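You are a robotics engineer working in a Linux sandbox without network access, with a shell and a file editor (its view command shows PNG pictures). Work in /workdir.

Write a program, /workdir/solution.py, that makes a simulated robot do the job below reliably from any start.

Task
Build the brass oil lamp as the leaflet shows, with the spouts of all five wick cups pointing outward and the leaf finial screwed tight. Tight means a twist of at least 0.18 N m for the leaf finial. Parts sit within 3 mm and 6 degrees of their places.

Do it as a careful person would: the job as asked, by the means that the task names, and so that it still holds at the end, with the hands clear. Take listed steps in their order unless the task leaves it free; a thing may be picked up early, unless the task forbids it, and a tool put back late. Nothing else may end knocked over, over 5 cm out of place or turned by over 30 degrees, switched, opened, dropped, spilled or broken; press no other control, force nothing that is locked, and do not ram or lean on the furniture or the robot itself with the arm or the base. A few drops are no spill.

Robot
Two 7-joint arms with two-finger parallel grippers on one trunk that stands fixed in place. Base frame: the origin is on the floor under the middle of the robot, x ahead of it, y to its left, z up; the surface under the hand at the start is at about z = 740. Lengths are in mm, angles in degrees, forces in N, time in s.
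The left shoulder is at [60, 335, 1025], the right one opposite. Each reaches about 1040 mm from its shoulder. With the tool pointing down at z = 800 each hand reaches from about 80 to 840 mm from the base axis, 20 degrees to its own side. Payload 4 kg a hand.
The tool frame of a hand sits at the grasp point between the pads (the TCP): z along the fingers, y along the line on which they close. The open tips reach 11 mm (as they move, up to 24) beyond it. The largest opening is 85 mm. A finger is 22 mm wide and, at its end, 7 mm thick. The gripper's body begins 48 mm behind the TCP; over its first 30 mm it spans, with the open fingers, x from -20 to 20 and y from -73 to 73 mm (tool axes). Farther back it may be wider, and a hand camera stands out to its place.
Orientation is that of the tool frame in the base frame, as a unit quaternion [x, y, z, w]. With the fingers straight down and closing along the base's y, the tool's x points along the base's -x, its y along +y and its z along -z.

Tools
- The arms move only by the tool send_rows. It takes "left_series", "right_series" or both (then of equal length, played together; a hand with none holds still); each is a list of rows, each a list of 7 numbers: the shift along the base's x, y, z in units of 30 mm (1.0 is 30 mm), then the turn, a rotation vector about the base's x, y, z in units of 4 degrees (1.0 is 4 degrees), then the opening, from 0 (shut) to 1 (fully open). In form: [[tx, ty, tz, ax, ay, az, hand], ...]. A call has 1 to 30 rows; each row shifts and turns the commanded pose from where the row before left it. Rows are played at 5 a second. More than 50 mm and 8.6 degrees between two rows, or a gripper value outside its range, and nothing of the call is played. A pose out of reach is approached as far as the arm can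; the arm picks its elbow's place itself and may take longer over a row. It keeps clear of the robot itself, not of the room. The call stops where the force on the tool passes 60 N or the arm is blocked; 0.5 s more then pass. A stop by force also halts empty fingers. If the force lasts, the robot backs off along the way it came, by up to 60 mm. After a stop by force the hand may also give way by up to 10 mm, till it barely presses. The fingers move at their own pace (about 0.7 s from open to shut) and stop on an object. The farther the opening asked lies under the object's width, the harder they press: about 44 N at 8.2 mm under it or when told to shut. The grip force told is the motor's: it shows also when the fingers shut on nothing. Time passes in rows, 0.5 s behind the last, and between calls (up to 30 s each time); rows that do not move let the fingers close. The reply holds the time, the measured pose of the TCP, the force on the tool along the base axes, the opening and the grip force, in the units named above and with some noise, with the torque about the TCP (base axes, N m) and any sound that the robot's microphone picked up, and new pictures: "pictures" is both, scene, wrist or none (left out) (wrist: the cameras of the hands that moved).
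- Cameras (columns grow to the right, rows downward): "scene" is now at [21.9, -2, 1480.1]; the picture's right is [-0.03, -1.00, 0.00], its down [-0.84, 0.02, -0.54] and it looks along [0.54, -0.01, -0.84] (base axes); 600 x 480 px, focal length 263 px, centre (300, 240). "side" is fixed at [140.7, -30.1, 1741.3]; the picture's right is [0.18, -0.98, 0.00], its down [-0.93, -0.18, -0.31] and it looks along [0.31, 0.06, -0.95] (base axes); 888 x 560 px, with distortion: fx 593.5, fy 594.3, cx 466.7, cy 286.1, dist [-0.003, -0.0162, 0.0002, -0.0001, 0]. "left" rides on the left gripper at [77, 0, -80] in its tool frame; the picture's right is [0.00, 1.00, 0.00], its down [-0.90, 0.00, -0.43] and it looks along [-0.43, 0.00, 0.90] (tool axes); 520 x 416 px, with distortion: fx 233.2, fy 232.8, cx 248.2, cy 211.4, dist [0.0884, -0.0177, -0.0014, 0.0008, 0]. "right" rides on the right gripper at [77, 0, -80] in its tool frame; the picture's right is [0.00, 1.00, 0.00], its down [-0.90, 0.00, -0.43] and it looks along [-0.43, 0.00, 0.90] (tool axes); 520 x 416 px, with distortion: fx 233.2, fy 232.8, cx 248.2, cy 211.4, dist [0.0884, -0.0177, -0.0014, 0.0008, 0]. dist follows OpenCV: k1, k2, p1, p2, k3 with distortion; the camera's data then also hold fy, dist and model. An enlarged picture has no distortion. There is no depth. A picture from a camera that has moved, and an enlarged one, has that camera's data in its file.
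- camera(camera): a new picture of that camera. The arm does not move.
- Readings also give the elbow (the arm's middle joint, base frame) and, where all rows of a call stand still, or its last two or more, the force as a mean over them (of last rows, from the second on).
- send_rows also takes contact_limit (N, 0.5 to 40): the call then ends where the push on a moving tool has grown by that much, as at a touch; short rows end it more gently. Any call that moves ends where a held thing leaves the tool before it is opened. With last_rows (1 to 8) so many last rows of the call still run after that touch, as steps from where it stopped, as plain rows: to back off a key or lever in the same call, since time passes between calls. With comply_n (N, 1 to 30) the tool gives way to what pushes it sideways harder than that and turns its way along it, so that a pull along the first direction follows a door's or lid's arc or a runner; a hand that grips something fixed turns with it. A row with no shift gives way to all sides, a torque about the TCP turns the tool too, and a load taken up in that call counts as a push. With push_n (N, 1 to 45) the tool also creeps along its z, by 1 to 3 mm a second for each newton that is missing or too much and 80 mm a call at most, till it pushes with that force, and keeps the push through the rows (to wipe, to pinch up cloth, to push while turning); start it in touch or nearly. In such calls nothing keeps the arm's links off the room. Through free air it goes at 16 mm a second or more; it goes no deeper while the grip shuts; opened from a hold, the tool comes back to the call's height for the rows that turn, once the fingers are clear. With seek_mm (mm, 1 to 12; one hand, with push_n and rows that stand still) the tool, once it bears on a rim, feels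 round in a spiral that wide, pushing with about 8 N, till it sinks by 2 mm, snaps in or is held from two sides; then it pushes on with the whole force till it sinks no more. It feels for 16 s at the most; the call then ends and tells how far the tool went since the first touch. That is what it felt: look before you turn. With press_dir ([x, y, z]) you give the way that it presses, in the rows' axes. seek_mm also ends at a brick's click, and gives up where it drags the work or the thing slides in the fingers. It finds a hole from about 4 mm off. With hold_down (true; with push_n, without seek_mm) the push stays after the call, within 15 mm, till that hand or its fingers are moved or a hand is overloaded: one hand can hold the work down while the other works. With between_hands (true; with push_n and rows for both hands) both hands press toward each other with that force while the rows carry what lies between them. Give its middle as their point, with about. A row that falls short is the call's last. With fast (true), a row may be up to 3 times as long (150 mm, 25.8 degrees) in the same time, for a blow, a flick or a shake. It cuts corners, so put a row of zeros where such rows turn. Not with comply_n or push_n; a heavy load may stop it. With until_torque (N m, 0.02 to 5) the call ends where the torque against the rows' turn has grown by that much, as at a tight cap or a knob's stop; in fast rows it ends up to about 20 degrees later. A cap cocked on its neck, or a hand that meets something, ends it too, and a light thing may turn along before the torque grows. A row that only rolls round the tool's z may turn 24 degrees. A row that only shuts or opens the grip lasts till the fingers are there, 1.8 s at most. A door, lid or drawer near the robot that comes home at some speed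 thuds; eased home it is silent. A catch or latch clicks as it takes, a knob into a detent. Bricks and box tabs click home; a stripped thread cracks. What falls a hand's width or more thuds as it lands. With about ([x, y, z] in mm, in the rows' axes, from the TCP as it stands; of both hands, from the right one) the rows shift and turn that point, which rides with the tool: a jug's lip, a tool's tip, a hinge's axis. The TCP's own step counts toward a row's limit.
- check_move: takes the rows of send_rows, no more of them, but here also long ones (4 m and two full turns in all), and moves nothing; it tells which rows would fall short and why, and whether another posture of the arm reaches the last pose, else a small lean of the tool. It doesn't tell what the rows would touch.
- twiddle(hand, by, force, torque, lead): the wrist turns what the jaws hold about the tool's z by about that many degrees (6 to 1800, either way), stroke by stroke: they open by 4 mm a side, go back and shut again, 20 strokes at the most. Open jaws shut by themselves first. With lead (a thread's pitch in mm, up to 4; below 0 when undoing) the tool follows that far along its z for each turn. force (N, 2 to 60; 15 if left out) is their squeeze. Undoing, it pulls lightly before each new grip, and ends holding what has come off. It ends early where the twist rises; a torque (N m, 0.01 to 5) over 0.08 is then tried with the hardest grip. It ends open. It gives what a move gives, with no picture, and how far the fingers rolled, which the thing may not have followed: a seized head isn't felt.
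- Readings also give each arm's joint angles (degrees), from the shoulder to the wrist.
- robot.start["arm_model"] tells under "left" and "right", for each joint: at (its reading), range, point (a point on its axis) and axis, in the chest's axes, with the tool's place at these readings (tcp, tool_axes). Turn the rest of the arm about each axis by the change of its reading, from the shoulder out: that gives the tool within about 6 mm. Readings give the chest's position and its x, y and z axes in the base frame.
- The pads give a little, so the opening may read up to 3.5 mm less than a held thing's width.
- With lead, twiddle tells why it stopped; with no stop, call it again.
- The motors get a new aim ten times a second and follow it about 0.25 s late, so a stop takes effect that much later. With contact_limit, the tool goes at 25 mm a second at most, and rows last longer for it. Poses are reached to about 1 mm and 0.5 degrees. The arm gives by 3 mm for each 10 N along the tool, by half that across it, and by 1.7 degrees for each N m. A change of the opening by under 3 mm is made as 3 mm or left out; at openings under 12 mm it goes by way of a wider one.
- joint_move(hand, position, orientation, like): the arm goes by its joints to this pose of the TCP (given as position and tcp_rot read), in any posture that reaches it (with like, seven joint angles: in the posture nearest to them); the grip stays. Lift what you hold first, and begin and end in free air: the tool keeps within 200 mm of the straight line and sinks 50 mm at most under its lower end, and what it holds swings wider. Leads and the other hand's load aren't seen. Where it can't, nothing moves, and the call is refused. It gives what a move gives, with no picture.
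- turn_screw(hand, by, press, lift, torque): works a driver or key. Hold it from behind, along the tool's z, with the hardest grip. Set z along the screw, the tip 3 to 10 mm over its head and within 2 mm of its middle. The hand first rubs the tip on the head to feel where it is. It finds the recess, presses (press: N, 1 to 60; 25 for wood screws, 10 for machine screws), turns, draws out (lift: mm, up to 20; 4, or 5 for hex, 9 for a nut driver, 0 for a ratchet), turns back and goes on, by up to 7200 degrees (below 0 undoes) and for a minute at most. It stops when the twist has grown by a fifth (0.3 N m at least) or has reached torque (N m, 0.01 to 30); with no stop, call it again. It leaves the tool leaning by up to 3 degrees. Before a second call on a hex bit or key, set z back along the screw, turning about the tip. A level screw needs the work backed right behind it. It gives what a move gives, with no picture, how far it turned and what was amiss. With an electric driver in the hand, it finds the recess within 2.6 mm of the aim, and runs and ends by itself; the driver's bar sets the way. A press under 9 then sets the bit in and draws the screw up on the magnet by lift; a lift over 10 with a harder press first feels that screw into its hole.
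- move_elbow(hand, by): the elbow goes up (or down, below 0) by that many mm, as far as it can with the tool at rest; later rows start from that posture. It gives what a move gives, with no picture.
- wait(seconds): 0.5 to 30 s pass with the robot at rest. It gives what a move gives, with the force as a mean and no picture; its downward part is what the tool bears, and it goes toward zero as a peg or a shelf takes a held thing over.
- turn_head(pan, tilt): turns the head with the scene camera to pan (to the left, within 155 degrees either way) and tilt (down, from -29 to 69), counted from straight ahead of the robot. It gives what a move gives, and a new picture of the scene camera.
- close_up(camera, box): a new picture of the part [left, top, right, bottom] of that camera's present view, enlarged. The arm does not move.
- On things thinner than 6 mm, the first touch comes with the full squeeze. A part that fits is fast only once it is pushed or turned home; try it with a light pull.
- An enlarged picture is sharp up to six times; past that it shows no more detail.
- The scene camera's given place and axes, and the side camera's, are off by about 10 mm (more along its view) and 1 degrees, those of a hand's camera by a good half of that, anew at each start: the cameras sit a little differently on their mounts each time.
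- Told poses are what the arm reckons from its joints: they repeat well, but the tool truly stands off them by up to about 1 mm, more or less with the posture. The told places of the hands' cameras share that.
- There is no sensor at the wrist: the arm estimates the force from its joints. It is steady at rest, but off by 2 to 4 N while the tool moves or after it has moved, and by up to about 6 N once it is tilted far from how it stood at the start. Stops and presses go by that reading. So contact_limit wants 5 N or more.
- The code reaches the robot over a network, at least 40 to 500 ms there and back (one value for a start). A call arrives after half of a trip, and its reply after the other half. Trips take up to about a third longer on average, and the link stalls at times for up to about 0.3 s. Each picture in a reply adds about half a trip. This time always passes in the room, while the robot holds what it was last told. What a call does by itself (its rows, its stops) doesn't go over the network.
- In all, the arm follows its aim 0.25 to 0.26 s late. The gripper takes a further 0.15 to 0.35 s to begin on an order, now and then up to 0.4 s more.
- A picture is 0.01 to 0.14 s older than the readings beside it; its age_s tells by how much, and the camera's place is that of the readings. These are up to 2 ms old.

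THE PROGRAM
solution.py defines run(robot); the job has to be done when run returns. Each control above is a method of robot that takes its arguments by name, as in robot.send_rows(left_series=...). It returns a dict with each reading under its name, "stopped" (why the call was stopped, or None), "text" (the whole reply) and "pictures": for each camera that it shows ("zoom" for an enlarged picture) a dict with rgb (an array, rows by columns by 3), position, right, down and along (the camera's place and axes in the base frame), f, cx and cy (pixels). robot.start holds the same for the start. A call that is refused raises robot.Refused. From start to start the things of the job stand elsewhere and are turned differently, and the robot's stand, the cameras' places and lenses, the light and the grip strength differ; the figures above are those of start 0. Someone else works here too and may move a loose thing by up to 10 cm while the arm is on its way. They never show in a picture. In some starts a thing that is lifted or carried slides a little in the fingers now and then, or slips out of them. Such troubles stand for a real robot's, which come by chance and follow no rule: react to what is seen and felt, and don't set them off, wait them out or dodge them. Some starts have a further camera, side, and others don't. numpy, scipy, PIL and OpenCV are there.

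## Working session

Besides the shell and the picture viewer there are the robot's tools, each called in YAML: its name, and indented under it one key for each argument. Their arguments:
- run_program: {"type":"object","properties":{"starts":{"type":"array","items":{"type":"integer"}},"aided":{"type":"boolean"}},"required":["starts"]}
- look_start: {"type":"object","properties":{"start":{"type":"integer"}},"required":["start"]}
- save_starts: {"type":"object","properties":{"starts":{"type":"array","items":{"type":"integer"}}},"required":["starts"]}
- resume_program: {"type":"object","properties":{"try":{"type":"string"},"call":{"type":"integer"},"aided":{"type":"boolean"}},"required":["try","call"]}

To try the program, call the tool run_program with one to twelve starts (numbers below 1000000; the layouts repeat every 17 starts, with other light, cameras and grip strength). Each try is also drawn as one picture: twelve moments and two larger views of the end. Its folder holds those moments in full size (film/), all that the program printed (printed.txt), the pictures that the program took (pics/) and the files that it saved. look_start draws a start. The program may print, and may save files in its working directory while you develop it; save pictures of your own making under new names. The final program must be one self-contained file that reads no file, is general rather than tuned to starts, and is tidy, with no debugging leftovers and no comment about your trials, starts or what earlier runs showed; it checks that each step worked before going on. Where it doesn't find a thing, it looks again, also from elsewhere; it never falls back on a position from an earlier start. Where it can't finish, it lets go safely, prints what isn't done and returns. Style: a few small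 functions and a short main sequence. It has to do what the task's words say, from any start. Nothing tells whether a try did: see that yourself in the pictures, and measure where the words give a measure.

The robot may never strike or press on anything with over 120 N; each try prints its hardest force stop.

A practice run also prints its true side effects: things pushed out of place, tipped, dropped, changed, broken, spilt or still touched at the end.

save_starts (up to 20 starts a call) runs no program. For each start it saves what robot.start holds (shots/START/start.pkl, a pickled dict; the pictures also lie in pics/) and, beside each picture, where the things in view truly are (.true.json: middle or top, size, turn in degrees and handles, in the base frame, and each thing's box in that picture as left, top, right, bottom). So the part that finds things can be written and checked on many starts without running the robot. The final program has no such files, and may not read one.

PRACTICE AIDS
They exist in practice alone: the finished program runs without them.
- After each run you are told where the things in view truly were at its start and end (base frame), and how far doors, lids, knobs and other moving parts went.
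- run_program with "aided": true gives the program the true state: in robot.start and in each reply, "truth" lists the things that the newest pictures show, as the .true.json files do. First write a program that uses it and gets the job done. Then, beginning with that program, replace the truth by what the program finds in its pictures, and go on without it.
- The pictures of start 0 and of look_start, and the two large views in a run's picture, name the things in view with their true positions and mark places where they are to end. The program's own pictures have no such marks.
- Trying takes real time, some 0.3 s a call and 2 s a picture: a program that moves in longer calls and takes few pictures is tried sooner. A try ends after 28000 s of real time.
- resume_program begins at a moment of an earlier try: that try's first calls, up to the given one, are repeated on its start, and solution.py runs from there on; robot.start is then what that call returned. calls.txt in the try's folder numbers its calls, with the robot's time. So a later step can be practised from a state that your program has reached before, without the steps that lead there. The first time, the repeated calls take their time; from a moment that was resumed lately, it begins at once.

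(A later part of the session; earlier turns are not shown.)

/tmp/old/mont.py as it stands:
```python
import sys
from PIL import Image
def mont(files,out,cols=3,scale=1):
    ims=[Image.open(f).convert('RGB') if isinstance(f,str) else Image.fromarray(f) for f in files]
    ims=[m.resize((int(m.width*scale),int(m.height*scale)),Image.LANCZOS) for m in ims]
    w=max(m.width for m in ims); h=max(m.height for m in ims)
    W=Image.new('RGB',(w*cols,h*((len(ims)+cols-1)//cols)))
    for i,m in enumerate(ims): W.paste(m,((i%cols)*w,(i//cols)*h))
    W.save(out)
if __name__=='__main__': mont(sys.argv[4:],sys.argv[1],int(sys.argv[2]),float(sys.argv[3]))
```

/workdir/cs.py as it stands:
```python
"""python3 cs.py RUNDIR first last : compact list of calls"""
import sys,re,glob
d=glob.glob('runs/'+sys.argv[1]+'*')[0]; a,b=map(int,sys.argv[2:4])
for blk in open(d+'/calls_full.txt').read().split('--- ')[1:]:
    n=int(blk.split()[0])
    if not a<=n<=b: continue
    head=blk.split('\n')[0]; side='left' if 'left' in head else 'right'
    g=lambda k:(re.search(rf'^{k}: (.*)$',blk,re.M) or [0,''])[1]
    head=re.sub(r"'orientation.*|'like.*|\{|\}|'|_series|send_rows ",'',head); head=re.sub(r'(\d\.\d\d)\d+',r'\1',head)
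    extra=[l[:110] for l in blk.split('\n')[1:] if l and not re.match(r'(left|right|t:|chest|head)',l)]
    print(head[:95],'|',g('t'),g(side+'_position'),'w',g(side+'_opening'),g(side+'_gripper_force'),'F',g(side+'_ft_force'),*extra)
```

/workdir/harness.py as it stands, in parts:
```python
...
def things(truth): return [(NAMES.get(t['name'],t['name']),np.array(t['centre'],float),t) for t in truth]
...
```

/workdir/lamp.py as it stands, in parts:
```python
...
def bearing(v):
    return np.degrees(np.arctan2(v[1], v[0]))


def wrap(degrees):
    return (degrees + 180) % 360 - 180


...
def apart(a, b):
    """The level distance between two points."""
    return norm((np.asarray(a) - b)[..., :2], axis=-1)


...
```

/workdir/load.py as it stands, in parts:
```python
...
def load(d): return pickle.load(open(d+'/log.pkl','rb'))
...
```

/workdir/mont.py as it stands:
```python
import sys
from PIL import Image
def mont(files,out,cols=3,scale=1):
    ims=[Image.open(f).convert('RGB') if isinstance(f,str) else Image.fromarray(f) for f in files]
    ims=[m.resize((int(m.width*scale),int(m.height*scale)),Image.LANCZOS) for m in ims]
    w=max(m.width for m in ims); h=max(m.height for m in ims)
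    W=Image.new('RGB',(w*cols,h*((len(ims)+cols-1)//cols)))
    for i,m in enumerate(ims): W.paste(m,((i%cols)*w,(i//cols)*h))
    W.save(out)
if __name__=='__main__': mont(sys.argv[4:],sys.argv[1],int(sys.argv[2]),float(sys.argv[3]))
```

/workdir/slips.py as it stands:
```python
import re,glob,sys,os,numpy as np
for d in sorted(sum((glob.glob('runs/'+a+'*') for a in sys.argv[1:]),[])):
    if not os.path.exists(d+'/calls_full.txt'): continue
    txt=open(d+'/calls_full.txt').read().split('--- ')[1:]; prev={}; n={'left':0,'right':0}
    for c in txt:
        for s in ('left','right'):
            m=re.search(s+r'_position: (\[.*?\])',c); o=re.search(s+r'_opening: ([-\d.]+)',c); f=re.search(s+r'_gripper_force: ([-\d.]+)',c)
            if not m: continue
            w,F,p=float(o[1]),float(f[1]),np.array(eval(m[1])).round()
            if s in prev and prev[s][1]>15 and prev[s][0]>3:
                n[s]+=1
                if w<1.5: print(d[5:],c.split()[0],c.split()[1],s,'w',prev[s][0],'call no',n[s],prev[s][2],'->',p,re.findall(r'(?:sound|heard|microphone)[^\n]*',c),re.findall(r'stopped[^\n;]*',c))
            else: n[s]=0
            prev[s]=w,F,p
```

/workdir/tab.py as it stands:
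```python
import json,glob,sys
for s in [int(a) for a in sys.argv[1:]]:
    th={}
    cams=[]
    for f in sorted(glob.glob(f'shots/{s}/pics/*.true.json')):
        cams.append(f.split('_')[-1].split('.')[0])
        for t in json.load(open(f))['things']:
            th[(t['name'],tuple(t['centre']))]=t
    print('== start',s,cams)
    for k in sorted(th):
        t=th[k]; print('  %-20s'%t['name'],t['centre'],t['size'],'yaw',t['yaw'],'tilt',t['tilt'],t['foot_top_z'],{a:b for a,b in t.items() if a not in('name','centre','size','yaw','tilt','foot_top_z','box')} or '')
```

View /workdir/pics/ov.png

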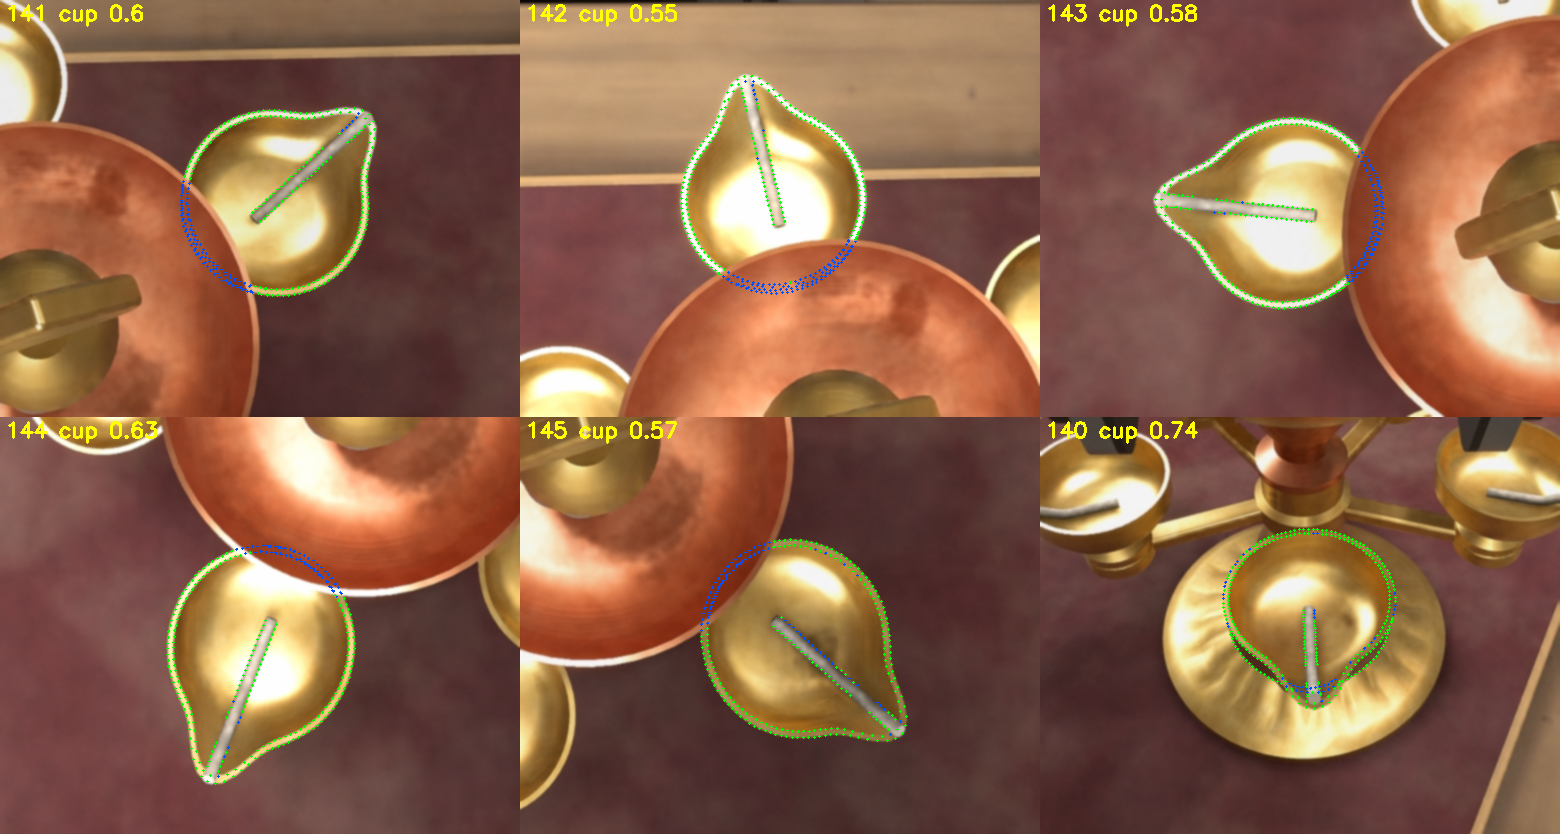

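```bash
cd /workdir; cat harness.py | head -60; python3 - <<'E'
from load import *
for r in ('028_start80','028_start81','028_start82','028_start84','028_start85','028_start86'):
    D=load('runs/'+r); L=D['log']; print(r,len(L))
    st=pickle.load(open(sorted(glob.glob('runs/'+r+'/state*.pkl'),key=lambda s:int(s.split('state')[1][:-4]))[-1],'rb')); foot=st['foot'][:3,3]
    for i in range(len(L)-5,len(L)):
        e=L[i]; f=max([f for f in e['fits'] if f[0]=='cup'],key=lambda f:f[2]); T=f[1]
        th=harness.things(e['truth']); c=min([(np.linalg.norm(c-T[:3,3]),c,t) for k,c,t in th if k=='cup'],key=lambda x:x[0]); ft=[c for k,c,t in th if k=='foot'][0]
        print('  ',i,round(f[2],2),'askew %.1f'%wrap(bearing(T[:3,0])-bearing(T[:3,3]-foot)),'yawerr %.1f'%wrap(bearing(T[:3,0])+90-c[2]['yaw']),'r %.1f'%apart(T[:3,3],foot),'true %.1f'%wrap(c[2]['yaw']-90-bearing(c[1]-ft)), np.round(foot-ft)[:2])
E
```

```text
"""dev only: logs calls"""
import pickle, time, traceback, numpy as np
NAMES={'copper drip saucer':'saucer','five-armed bracket':'bracket','fluted bead':'bead','leaf finial':'finial','oil lamp foot':'foot','short baluster':'short','spouted wick cup':'cup','tall baluster':'tall','leaflet':'leaflet','red felt board':'board'}
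class Proxy:
    def __init__(s,robot):
        s._r=robot; s.start=robot.start; s.Refused=robot.Refused; s.calls=[]; s.last=robot.start; s.truth=[]; s.t=0; s._truth(robot.start)
    def _truth(s,r):
        for t in r.get('truth') or []:
            s.truth=[u for u in s.truth if not(u['name']==t['name'] and (t['name']!='spouted wick cup' or np.linalg.norm(np.subtract(u['centre'],t['centre']))<15))]+[t]
    def __getattr__(s,name):
        f=getattr(s._r,name)
        def call(**k):
            try: r=f(**k)
            except s.Refused as e:
                s.calls.append((name,k,None)); raise
            s.calls.append((name,k,r)); s.last=r; s.t=r.get('t',s.t); s._truth(r); return r
        return call
def things(truth): return [(NAMES.get(t['name'],t['name']),np.array(t['centre'],float),t) for t in truth]
def compare(parts,truth,lamp):
    out=[]; used=set()
    for k,c,t in things(truth):
        if k in('leaflet','board','foot'): continue
        near=[p for p in parts if np.linalg.norm(p.middle[:2]-c[:2])<22]
        if not near: out.append(f'MISS {k} {c} t{t["tilt"]}'); continue
        for p in near:
            used.add(id(p))
            bad=p.kind!=k or abs(lamp.lean(p.T)-t['tilt'])>12
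            out.append(('BAD ' if bad else '')+f'{k}/{t["tilt"]}:'+(f'{p.kind}/{lamp.lean(p.T):.0f}' if bad else '')+f'{p.score:.2f}')
    for p in parts:
        if id(p) not in used: out.append(f'FALSE {p.kind} {p.middle.round()} {p.score:.2f}')
    return ' '.join(out)
028_start80 188
   183 0.61 askew -1.3 yawerr 0.4 r 62.2 true 0.4 [-0. -1.]
   184 0.63 askew 0.1 yawerr 0.6 r 64.3 true 0.6 [-0. -1.]
   185 0.58 askew 0.6 yawerr 0.1 r 63.3 true -0.7 [-0. -1.]
   186 0.56 askew -0.1 yawerr 0.2 r 61.3 true -2.1 [-0. -1.]
   187 0.62 askew 0.2 yawerr 0.2 r 61.1 true 0.3 [-0. -1.]
028_start81 428
   423 0.59 askew 2.0 yawerr -0.4 r 61.8 true 2.8 [ 0. -2.]
   424 0.59 askew -0.4 yawerr -0.2 r 61.7 true 1.7 [ 0. -2.]
   425 0.57 askew -3.2 yawerr -0.2 r 63.0 true -1.9 [ 0. -2.]
   426 0.57 askew 0.7 yawerr -0.6 r 63.5 true 0.9 [ 0. -2.]
   427 0.57 askew -0.9 yawerr -0.4 r 63.1 true -1.6 [ 0. -2.]
028_start82 272
   267 0.58 askew 1.0 yawerr 0.1 r 60.6 true -1.1 [ 1. -1.]
   268 0.59 askew -1.8 yawerr -0.1 r 60.1 true -0.7 [ 1. -1.]
   269 0.6 askew -3.5 yawerr -0.3 r 63.4 true -1.5 [ 1. -1.]
   270 0.57 askew -13.4 yawerr -0.9 r 65.1 true -12.2 [ 1. -1.]
   271 0.53 askew 5.1 yawerr -0.9 r 63.3 true 3.3 [ 1. -1.]
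028_start84 146
   141 0.6 askew 9.4 yawerr 0.3 r 63.5 true 9.4 [ 1. -1.]
   142 0.55 askew 0.1 yawerr -0.9 r 63.7 true 0.2 [ 1. -1.]
   143 0.58 askew 1.0 yawerr -0.6 r 62.5 true -0.7 [ 1. -1.]
   144 0.63 askew 1.2 yawerr 0.1 r 61.1 true 0.8 [ 1. -1.]
   145 0.57 askew -2.1 yawerr -0.0 r 62.4 true -0.7 [ 1. -1.]
028_start85 114
   109 0.64 askew -1.3 yawerr -0.2 r 62.5 true -0.8 [ 1. -1.]
   110 0.62 askew -0.7 yawerr -0.5 r 63.0 true -0.5 [ 1. -1.]
   111 0.59 askew 0.4 yawerr -0.7 r 62.6 true 0.7 [ 1. -1.]
   112 0.59 askew -0.6 yawerr -0.8 r 62.2 true -0.4 [ 1. -1.]
   113 0.65 askew 0.2 yawerr -0.2 r 63.0 true 0.2 [ 1. -1.]
028_start86 183
   178 0.59 askew 4.7 yawerr -0.1 r 60.7 true 3.1 [-3.  0.]
   179 0.57 askew -1.6 yawerr 0.1 r 59.9 true -1.2 [-3.  0.]
   180 0.62 askew -2.8 yawerr 0.7 r 62.7 true -1.4 [-3.  0.]
   181 0.64 askew 1.4 yawerr 0.3 r 65.1 true 1.7 [-3.  0.]
   182 0.61 askew -0.6 yawerr -0.1 r 64.4 true -1.5 [-3.  0.]
```

```bash
cd /workdir; python3 slips.py 024 026 028 | cut -c1-220; sed -n 1,40p runs/028_start83/full.txt | cut -c1-160
```

```text
024_start59 66 send_rows right w 7.6 call no 2 [695.  17. 948.] -> [627.  52. 962.] [] ['stopped in row 10 (right hand): the held thing left the tool']
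026_start78 265 send_rows left w 32.3 call no 1 [646.  94. 786.] -> [646.  94. 852.] [] ['stopped in row 5 (left hand): the held thing left the tool']
026_start79 655 send_rows left w 26.1 call no 1 [349. 446. 776.] -> [348. 446. 841.] [] ['stopped in row 5 (left hand): the held thing left the tool']
026_start79 725 send_rows right w 24.9 call no 1 [493. -16. 777.] -> [493. -16. 834.] [] ['stopped in row 5 (right hand): the held thing left the tool']
028_start81 192 send_rows left w 26.7 call no 1 [558. 373. 782.] -> [556. 374. 831.] [] ['stopped in row 5 (left hand): the held thing left the tool']
028_start81 529 joint_move left w 24.9 call no 2 [604. 236. 853.] -> [580. 157. 931.] [] ['stopped (left hand): the held thing left the tool']
028_start83 61 joint_move right w 24.8 call no 2 [214.  49. 834.] -> [276.  91. 838.] [] ['stopped (right hand): the held thing left the tool']
028_start83 133 joint_move left w 24.8 call no 4 [257.  73. 894.] -> [252.  57. 889.] ['heard: thud'] ['stopped (left hand): the held thing left the tool']
cal left 35.0 [ 3.1 -8.4 -1.5] [507.6  -2.4]
cal right 56.9 [ 5.  -3.3 -6. ] [507.2  -3. ]
survey 114.8 tal/0:0.78 sau/0:0.85 cup/1:0.83 bea/0:0.80 sho/92:0.77 cup/65:0.77 fin/103:0.74 cup/0:0.78 bra/0:0.65 cup/1:0.79 cup/0:0.85 []
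 room [507.2  -3. ]
#52 t115 short/92 rL(10,10) c7 w27g0
 loc[34] True short 0.78 l91.8 err[0. 1. 1.] t92 y69.0
Looking again, as the right arm could not swing: stopped (right hand): the held thing left the tool; the commanded pose is now the measured one.
 lamp[36] 0.83 [506.9  -2.7] err[-0.1  0.3  0. ] t0 y-142.0
survey 241.4 tal/0:0.78 sau/0:0.86 cup/1:0.83 bea/1:0.80 sho/109:0.76 cup/65:0.79 fin/102:0.73 cup/0:0.77 bra/0:0.67 cup/2:0.85 cup/0:0.85 []
 stock ['tall'] 0 cups
#102 t241 short/109 rL(-7,10) c16 w27g1
 loc[65] True short 0.74 l109.1 err[0.4 1.1 1.1] t109 y60.0
 hand[66] w24.8 0.82 d[-0.1 -0.7  0.2  0.  -0.   0.2] l92.2 err[-0.4  0.3  1. ] t92 y129.0
 down True 0.9 F[-3.   1.5  2.1]
 loc[67] True short 0.74 l91.9 err[-0.2  0.8  0.8] t92 y130.0
#119 t291 short/92 lU(29,-63) c12 w27g0
 loc[68] True short 0.77 l92.1 err[0.2 0.2 0.4] t92 y130.0
Looking again, as the left arm could not swing: stopped (left hand): the held thing left the tool; the commanded pose is now the measured one.
 lamp[70] 0.76 [508.   -2.2] err[1.  0.8 0. ] t0 y-142.0
survey 552.8 tal/0:0.78 sau/0:0.86 cup/2:0.82 bea/0:0.80 cup/65:0.76 fin/102:0.71 cup/0:0.78 bra/0:0.65 cup/2:0.85 cup/0:0.84 sho/153:0.56 []
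 stock ['tall'] 0 cups
#241 t553 cup/65 rL(15,15) c13 w42g1
 loc[155] True cup 0.74 l65.3 err[ 3.8 -1.3  3.6] t65 y-91.0
 hand[156] w40.0 0.73 d[ 0.4  0.6  0.1  8.7 -1.7  2.3] l63.6 err[-1.2 -4.9  3.1] t64 y-178.0
 down True -1.3 F[-1.9  1.7 -0.5]
 loc[157] False cup 0.69 l63.9 err[-1.2 -3.5  4.1] t65 y-175.0
#260 t606 cup/64 rU(19,-45) c9 w42g2
 loc[158] True cup 0.82 l64.8 err[-2.6 -2.8  3.5] t65 y-175.0
 hand[159] w41.4 0.91 d[-0.3 -1.5 -0.2  0.  -0.  -0. ] l0.2 err[-0.3 -6.4 -0.1] t1 y180.0
  stop z-aim 20.4 step4 F[-2.6  1.8 -1.7] stopped in row 1 (right hand): the held 
 down False 24.4 F[-2.6  1.8 -1.7]
Looking again, as the wick cup slipped out of the fingers.
 lamp[161] 0.84 [507.   -2.5] err[0.  0.5 0. ] t0 y-142.0
survey 919.2 tal/0:0.77 sau/0:0.86 cup/1:0.81 bea/1:0.81 cup/1:0.88 fin/102:0.73 cup/0:0.79 bra/0:0.65 cup/2:0.85 cup/0:0.85 ['short']
 stock ['tall'] 0 cups
#393 t919 finial/102 rL(12,2) c10 w26g0
 loc[246] True finial 0.70 l98.5 err[-0.7 -0.3  0.1] t102 y116.0
 hand[247] w24.8 0.64 d[-0.5 -0.8 -0.8  6.   0.   0.9] l92.0 err[-0.  -0.7  0.1] t96 y163.0
 down True -1.3 F[-1.5  0.2  2. ]
 loc[248] True finial 0.70 l97.6 err[-0.8 -1.  -1.7] t101 y162.0
```

```bash
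cd /workdir; python3 cs.py 028_start83 52 62 | cut -c1-200;  python3 cs.py 028_start83 102 135 | cut -c1-200; python3 tab.py 15 2>/dev/null | head -20; ls runs/028_start83 runs/028_start83/film | head -30
```

```text
53 right: (1, [0.0, 0.0, 0.0, 0.0, 0.0, 0.0, 0.48]) | 131.8 [429.3, -330.1, 1059.0] w 41.1 0.0 F [0.5, 1.0, -0.8]
54 joint_move hand: right, position: [213.43, 49.32, 1035.0],  | 140.9 [213.5, 48.8, 1035.0] w 41.1 0.0 F [0.4, 1.5, 0.9]
55 right: (7, [-0.0, 0.02, -6.71, -0.02, 0.02, 0.03, 3.38]) | 142.9 [213.5, 50.2, 833.7] w 41.1 0.0 F [0.2, 1.1, -0.3]
57 right: (2, [-0.01, -0.02, -1.01, 0.04, -0.07, 0.08, 0.96]) | 146.8 [213.7, 49.9, 803.7] w 41.1 0.1 F [-2.6, 0.5, 0.5]
58 right: (9, [0.0, 0.0, -1.17, 0.0, 0.0, 0.0, 4.34]), contact_limit: 10 | 149.3 [213.2, 49.7, 768.1] w 41.1 0.1 F [-1.1, 0.1, 0.2]
59 right: (1, [0.0, 0.0, 0.0, 0.0, 0.0, 0.0, 0.0]) | 150.8 [213.2, 49.8, 768.4] w 24.8 41.8 F [-1.0, 0.1, 0.1]
60 right: (5, [0.0, 0.0, 2.17, 0.0, 0.0, 0.0, 0.0]) | 152.4 [213.5, 49.3, 833.7] w 24.8 41.8 F [-3.0, 1.0, -2.9]
61 joint_move hand: right, position: [339.19, 110.57, 843.27],  | 154.9 [275.6, 91.0, 838.5] w 0.0 22.8 F [-0.9, -0.2, 0.1] stopped (right hand): the held thing left the tool; the commanded pose is no
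62 right: (4, [0.0, 0.0, 0.0, 0.0, 0.0, 0.0, 0.0]) | 156.3 [275.3, 91.1, 838.7] w 0.0 23.2 F [-1.0, -0.2, 0.2]
103 right: (1, [0.0, 0.0, 0.0, 0.0, 0.0, 0.0, 0.48]) | 255.9 [414.0, -341.2, 1058.7] w 41.1 0.1 F [-1.4, 0.7, -0.5]
104 joint_move hand: right, position: [244.85, 87.59, 1035.0],  | 264.6 [244.9, 87.9, 1034.9] w 41.1 0.0 F [-1.8, 0.5, -0.7]
105 right: (7, [-0.0, -0.01, -6.49, 0.02, 0.0, -0.05, 3.38]) | 266.8 [245.0, 87.2, 840.2] w 41.1 0.1 F [-0.5, -0.4, 0.4]
107 right: (1, [-0.0, 0.03, -0.99, -0.02, -0.08, 0.11, 0.48]) | 271.9 [244.9, 88.1, 810.4] w 41.1 0.0 F [-1.4, 0.7, 0.8]
108 right: (9, [0.0, 0.0, -1.17, 0.0, 0.0, 0.0, 4.34]), contact_limit: 10 | 274.4 [244.9, 88.4, 775.2] w 41.1 0.1 F [-0.7, 0.2, -0.4]
109 right: (1, [0.0, 0.0, 0.0, 0.0, 0.0, 0.0, 0.0]) | 275.8 [244.8, 88.4, 775.2] w 24.8 42.1 F [-0.7, 0.1, -0.3]
110 right: (5, [0.0, 0.0, 2.17, 0.0, 0.0, 0.0, 0.0]) | 277.5 [244.3, 88.4, 840.8] w 24.8 41.5 F [-0.8, 0.8, -1.6]
111 joint_move hand: right, position: [339.33, 110.31, 847.10],  | 281.3 [339.2, 110.1, 847.3] w 24.8 41.8 F [-2.2, 0.1, -1.4]
112 right: (4, [0.0, 0.0, 0.0, 0.0, 0.0, 0.0, 0.0]) | 282.7 [339.0, 110.2, 847.4] w 24.8 41.4 F [-2.0, 0.2, -1.6]
114 right: (2, [0.03, -0.01, -1.34, -0.0, 0.05, 0.04, 0.0]) | 284.2 [340.1, 110.2, 806.4] w 24.8 41.8 F [-1.5, 1.7, -0.6]
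115 right: (6, [0.0, 0.0, -0.67, 0.0, 0.0, 0.0, 0.0]), contact_limit: 10 | 286.1 [340.4, 110.4, 785.8] w 24.8 42.0 F [-2.5, 1.3, -0.8]
116 right: (6, [0.0, 0.0, -0.17, 0.0, 0.0, 0.0, 0.0]), contact_limit: 8 | 288.0 [340.6, 110.6, 783.2] w 24.8 41.6 F [-3.0, 1.5, 2.1]
117 right: (1, [0.0, 0.0, 0.0, 0.0, 0.0, 0.0, 0.48]) | 289.2 [340.6, 110.3, 781.6] w 41.1 0.1 F [-2.4, 3.2, -0.3]
118 right: (5, [0.0, 0.0, 2.17, 0.0, 0.0, 0.0, 2.41]) | 290.9 [340.3, 110.3, 847.2] w 41.1 0.0 F [-1.0, 2.6, -0.7]
120 right: (7, [0.0, 0.0, 6.26, 0.0, 0.0, 0.0, 3.38]) | 296.1 [340.8, 109.8, 1034.7] w 41.1 0.2 F [-0.2, 1.2, -2.2]
121 joint_move hand: right, position: [174.16, -335.0, 1209.84],  | 300.3 [174.1, -335.2, 1210.0] w 41.1 0.1 F [-1.1, 1.2, 1.1]
122 left: (1, [0.0, 0.0, 0.0, 0.0, 0.0, 0.0, 0.48]) | 301.8 [174.2, 334.6, 1209.8] w 40.7 0.1 F [-0.3, 2.6, -0.9]
123 joint_move hand: left, position: [331.98, 102.80, 1035.0],  | 305.7 [331.6, 102.3, 1034.6] w 40.7 0.1 F [-2.4, 2.3, -0.6]
124 left: (7, [0.01, 0.02, -6.37, -0.03, -0.03, 0.07, 3.38]) | 307.8 [332.5, 103.6, 843.0] w 40.7 0.0 F [-2.8, 3.9, 0.3]
126 left: (2, [-0.01, -0.05, -1.0, 0.05, -0.03, -0.09, 0.96]) | 311.5 [332.1, 102.5, 814.1] w 40.7 0.1 F [-1.6, 4.5, 0.6]
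127 left: (1, [0.0, -0.01, -0.04, 0.04, 0.06, -0.08, 0.48]) | 312.4 [332.8, 101.8, 813.1] w 40.7 0.0 F [-1.5, 4.7, -0.7]
128 left: (9, [0.0, 0.0, -1.17, 0.0, 0.0, 0.0, 4.34]), contact_limit: 10 | 314.9 [332.6, 101.6, 777.6] w 40.7 0.0 F [-1.9, 4.5, -0.8]
129 left: (1, [0.0, 0.0, 0.0, 0.0, 0.0, 0.0, 0.0]) | 316.3 [332.5, 101.6, 777.7] w 24.8 41.8 F [-2.0, 4.6, -1.0]
130 left: (5, [0.0, 0.0, 2.17, 0.0, 0.0, 0.0, 0.0]) | 318.0 [332.6, 101.8, 842.8] w 24.8 41.6 F [-1.6, 4.3, -3.0]
131 left: (2, [0.0, 0.0, 1.67, 0.0, 0.0, 0.0, 0.0]) | 319.2 [332.3, 101.4, 892.9] w 24.8 42.2 F [-2.0, 5.1, -2.1]
132 joint_move hand: left, position: [256.67, 72.51, 893.95],  | 322.6 [256.8, 73.0, 893.7] w 24.8 42.0 F [-2.6, 2.5, -1.7]
133 joint_move hand: left, position: [332.56, -59.06, 892.8],  | 324.2 [252.3, 56.6, 888.8] w 0.0 27.2 F [-0.3, -0.2, -0.8] heard: thud stopped (left hand): the held thing left the tool; the commanded
134 left: (4, [0.0, 0.0, 0.0, 0.0, 0.0, 0.0, 0.0]) | 325.7 [251.8, 56.3, 889.1] w 0.0 27.5 F [-1.0, -0.7, -0.3] heard: thud
135 left: (1, [0.0, 0.0, 0.0, 0.0, 0.0, 0.0, 0.48]) | 327.1 [251.8, 56.3, 889.1] w 40.7 0.1 F [-1.1, -0.7, -0.4]
== start 15 ['left', 'right', 'scene', 'side']
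  copper drip saucer   [527.0, -169.0, 763.0] [84.0, 80.0, 26.0] yaw 12.0 tilt 0 [750.0, 776.0] 
  five-armed bracket   [489.0, 340.0, 760.0] [140.0, 134.0, 20.0] yaw 21.0 tilt 0 [750.0, 770.0] 
  fluted bead          [534.0, 176.0, 758.0] [27.0, 27.0, 16.0] yaw 64.0 tilt 0 [750.0, 766.0] 
  leaf finial          [524.0, -331.0, 759.0] [31.0, 26.0, 56.0] yaw 116.0 tilt 103 [740.0, 777.0] 
  leaflet              [766.0, 89.0, 873.0] [420.0, 193.0, 265.0] yaw -88.0 tilt 0 [740.0, 1005.0] 
  oil lamp foot        [507.0, -3.0, 847.0] [120.0, 120.0, 194.0] yaw -142.0 tilt 0 [750.0, 944.0] 
  red felt board       [411.0, 1.0, 745.0] [760.0, 300.0, 10.0] yaw -90.0 tilt 0 [740.0, 750.0] 
  short baluster       [215.0, 48.0, 753.0] [29.0, 29.0, 40.0] yaw 69.0 tilt 92 [733.0, 772.0] 
  spouted wick cup     [229.0, -160.0, 753.0] [42.0, 50.0, 30.0] yaw -91.0 tilt 65 [716.0, 789.0] 
  spouted wick cup     [245.0, -237.0, 755.0] [42.0, 50.0, 30.0] yaw -37.0 tilt 0 [740.0, 771.0] 
  spouted wick cup     [307.0, 337.0, 765.0] [42.0, 50.0, 30.0] yaw 14.0 tilt 0 [750.0, 780.0] 
  spouted wick cup     [416.0, -370.0, 765.0] [42.0, 50.0, 30.0] yaw 7.0 tilt 0 [750.0, 780.0] 
  spouted wick cup     [420.0, -151.0, 765.0] [42.0, 50.0, 30.0] yaw 174.0 tilt 0 [750.0, 780.0] 
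  tall baluster        [440.0, 142.0, 775.0] [35.0, 35.0, 50.0] yaw -144.0 tilt 0 [750.0, 800.0] 
runs/028_start83:
calls.txt
calls_full.txt
film
film.png
full.txt
log.pkl
pics
printed.txt
solution.py
state102.pkl
state1097.pkl
state119.pkl
state1217.pkl
state1330.pkl
state1561.pkl
state1678.pkl
state1796.pkl
state241.pkl
state260.pkl
state393.pkl
state411.pkl
state430.pkl
state453.pkl
state478.pkl
state504.pkl
state52.pkl
state528.pkl
state543.pkl
state565.pkl
```

```bash
cd /workdir; cp -r src /tmp/src_028; cat ed.py; cat off.py; cat off3.py
```

```text
def sub(f,a,b):
    f='/workdir/src/'+[x for x in __import__('os').listdir('/workdir/src') if x.startswith(f)][0] if len(f)==1 else f
    s=open(f).read(); assert s.count(a)==1,(f,a,s.count(a)); open(f,'w').write(s.replace(a,b))
"""offline planner test on the true layouts"""
import os; os.environ['OMP_NUM_THREADS']=os.environ['OPENBLAS_NUM_THREADS']='1'
from load import *
import json,sys,time
class R: pass
def bench(n,cls=None):
    r=R(); r.start=pickle.load(open(f'shots/{n}/start.pkl','rb')); b=(cls or Planner)(r); th={}
    for m in (n,):
        for f in sorted(glob.glob(f'shots/{m}/pics/*.true.json')):
            for t in json.load(open(f))['things']: th[(t['name'],tuple(t['centre']))]=t
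    T=harness.things(th.values())
    for k,c,t in T:
        if k=='board': b.board=pose([*c[:2],750],t['yaw']+90); b.arms[0].wall=c[1]+420
    b.leaflet=pose([230,0,-10])
    for k,c,t in T:
        if k=='leaflet': b.leaflet=inv(b.board)@pose([*c[:2],740],t['yaw']+90)@pose([-96,0,0])
        elif k=='foot': b.foot=Part('foot',pose([*c[:2],750]),1,True)
        elif k!='board':
            P=truth_pose(k,c,t)
            if k=='cup' and t['tilt']>40:
                P=pose(c,np.random.uniform(0,360),65,np.random.uniform(45,315))@pose(-SHAPE[k].middle)
            if k=='bracket': P=pose([*c[:2],750],t['yaw']+90)
            if k=='cup' and t['tilt']==0: P[2,3]-=1
            if t['tilt']>10: cl=carry(P,SHAPE[k].cloud); P=shifted(P,-UP*(cl[:,2]-b.floor(cl,-3)).min())
            b.parts.append(levelled(Part(k,P,1)))
    for a in b.arms: a.joints=PARKED.copy()
    return b
def tilt(T): return np.degrees(np.arctan2(T[2,0]*-1,-T[2,2]))
def show(m): return f"{m.part.kind[:3]}{lean(m.part.T):.0f}:{m.arm.side[0]}{'SUL'[m.goal]}({tilt(m.part.T@m.grasp.G):.0f},{tilt(m.target@m.grasp.G):.0f})c{m.cost:.0f}"+(f"w{m.grasp.width}g{m.grasp.cost:.0f}+{m.target[2,3]-750:.0f}" if lean(m.part.T)>10 else "")
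def height(b,m):
    a=m.arm; T=shifted(m.part.T@m.grasp.G,HOVER*UP); a.T=T; t=time.time()
    over=sighting_pose(m.part.kind,m.target,m.grasp.G) if m.goal==SEAT else shifted(m.target@m.grasp.G,HOVER*UP)
    h=b.carrying_height(m,over); return f"{m.part.kind[:3]}{'SUL'[m.goal]}+{h-T[2,3]:.0f}({time.time()-t:.1f})"
def sim(n):
    np.random.seed(n); b=bench(n); t0=time.time(); s=b.foot_spot(()); out=[f'L{n} foot {(s-b.foot.T[:3,3])[:2]}']
    if apart(s,b.foot.middle)>1:
        m=b.plan(b.foot,UPRIGHT,targets=[(0,pose(s))]); out.append(show(m) if m else 'NOFOOT'); b.foot.T=pose(s)
    for _ in range(12):
        m=b.tidying_move()
        if not m: break
        out.append(height(b,m) if os.environ.get('H') else show(m)); m.part.T=m.target
        m.part.laid=m.goal==LYING
        if m.part.kind=='finial' and m.goal==LYING: m.part.T=min((T for T in resting_poses('finial',m.part.middle,FELT) if lean(T)>100),key=lambda T:norm(T[:3,2]-m.target[:3,2]))
        m.part.T=levelled(m.part).T
        for a in b.arms: a.joints=PARKED+(a is m.arm)*50
    out.append('|')
    for kind in list(KINDS)[1:]:
        for i in range(KINDS[kind].count):
            for _ in range(4):
                m=b.next_move(kind)
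                if m is None: out.append('NONE '+kind); break
                out+=[height(b,m)] if os.environ.get('H') else [show(m)]*bool(m.goal or m.cost>17); m.part.T=m.target
                for a in b.arms: a.joints=PARKED+(a is m.arm)*50
                if m.goal==SEAT: m.part.fitted=True; break
            else: out.append('LOOP')
    return ' '.join(out)+f' {time.time()-t0:.0f}s'
if __name__=='__main__':
    import multiprocessing as mp
    t0=time.time(); print({k:len(grasps(k)) for k in KINDS},time.time()-t0)
    for o in mp.Pool(2).imap(sim,[int(a) for a in sys.argv[1:]] or range(17)): print(o,flush=True)
"""plans for an askew cup on the finished lamp"""
from off import *
def sim3(n):
    np.random.seed(n); b=bench(n); b.foot.T=pose(b.foot_spot(())); b.parts=[]
    for k in ORDER:
        for i in range(KINDS[k].count):
            s=b.seats(k); b.parts.append(Part(k,s[np.random.randint(len(s))],1,True))
    out=[f'L{n}']
    for c in b.fitted('cup'):
        T=c.T; c.fitted=False; c.T=T@pose(spin=12); m=b.next_move('cup'); out.append(show(m)+f'w{m.grasp.width}'+'*'*int(on_peg(c,m.target)) if m else 'NONE'); c.fitted=True; c.T=T
    return ' '.join(out)
if __name__=='__main__':
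    import multiprocessing as mp
    grasps('cup')
    for o in mp.Pool(2).imap(sim3,range(17)): print(o,flush=True)
```

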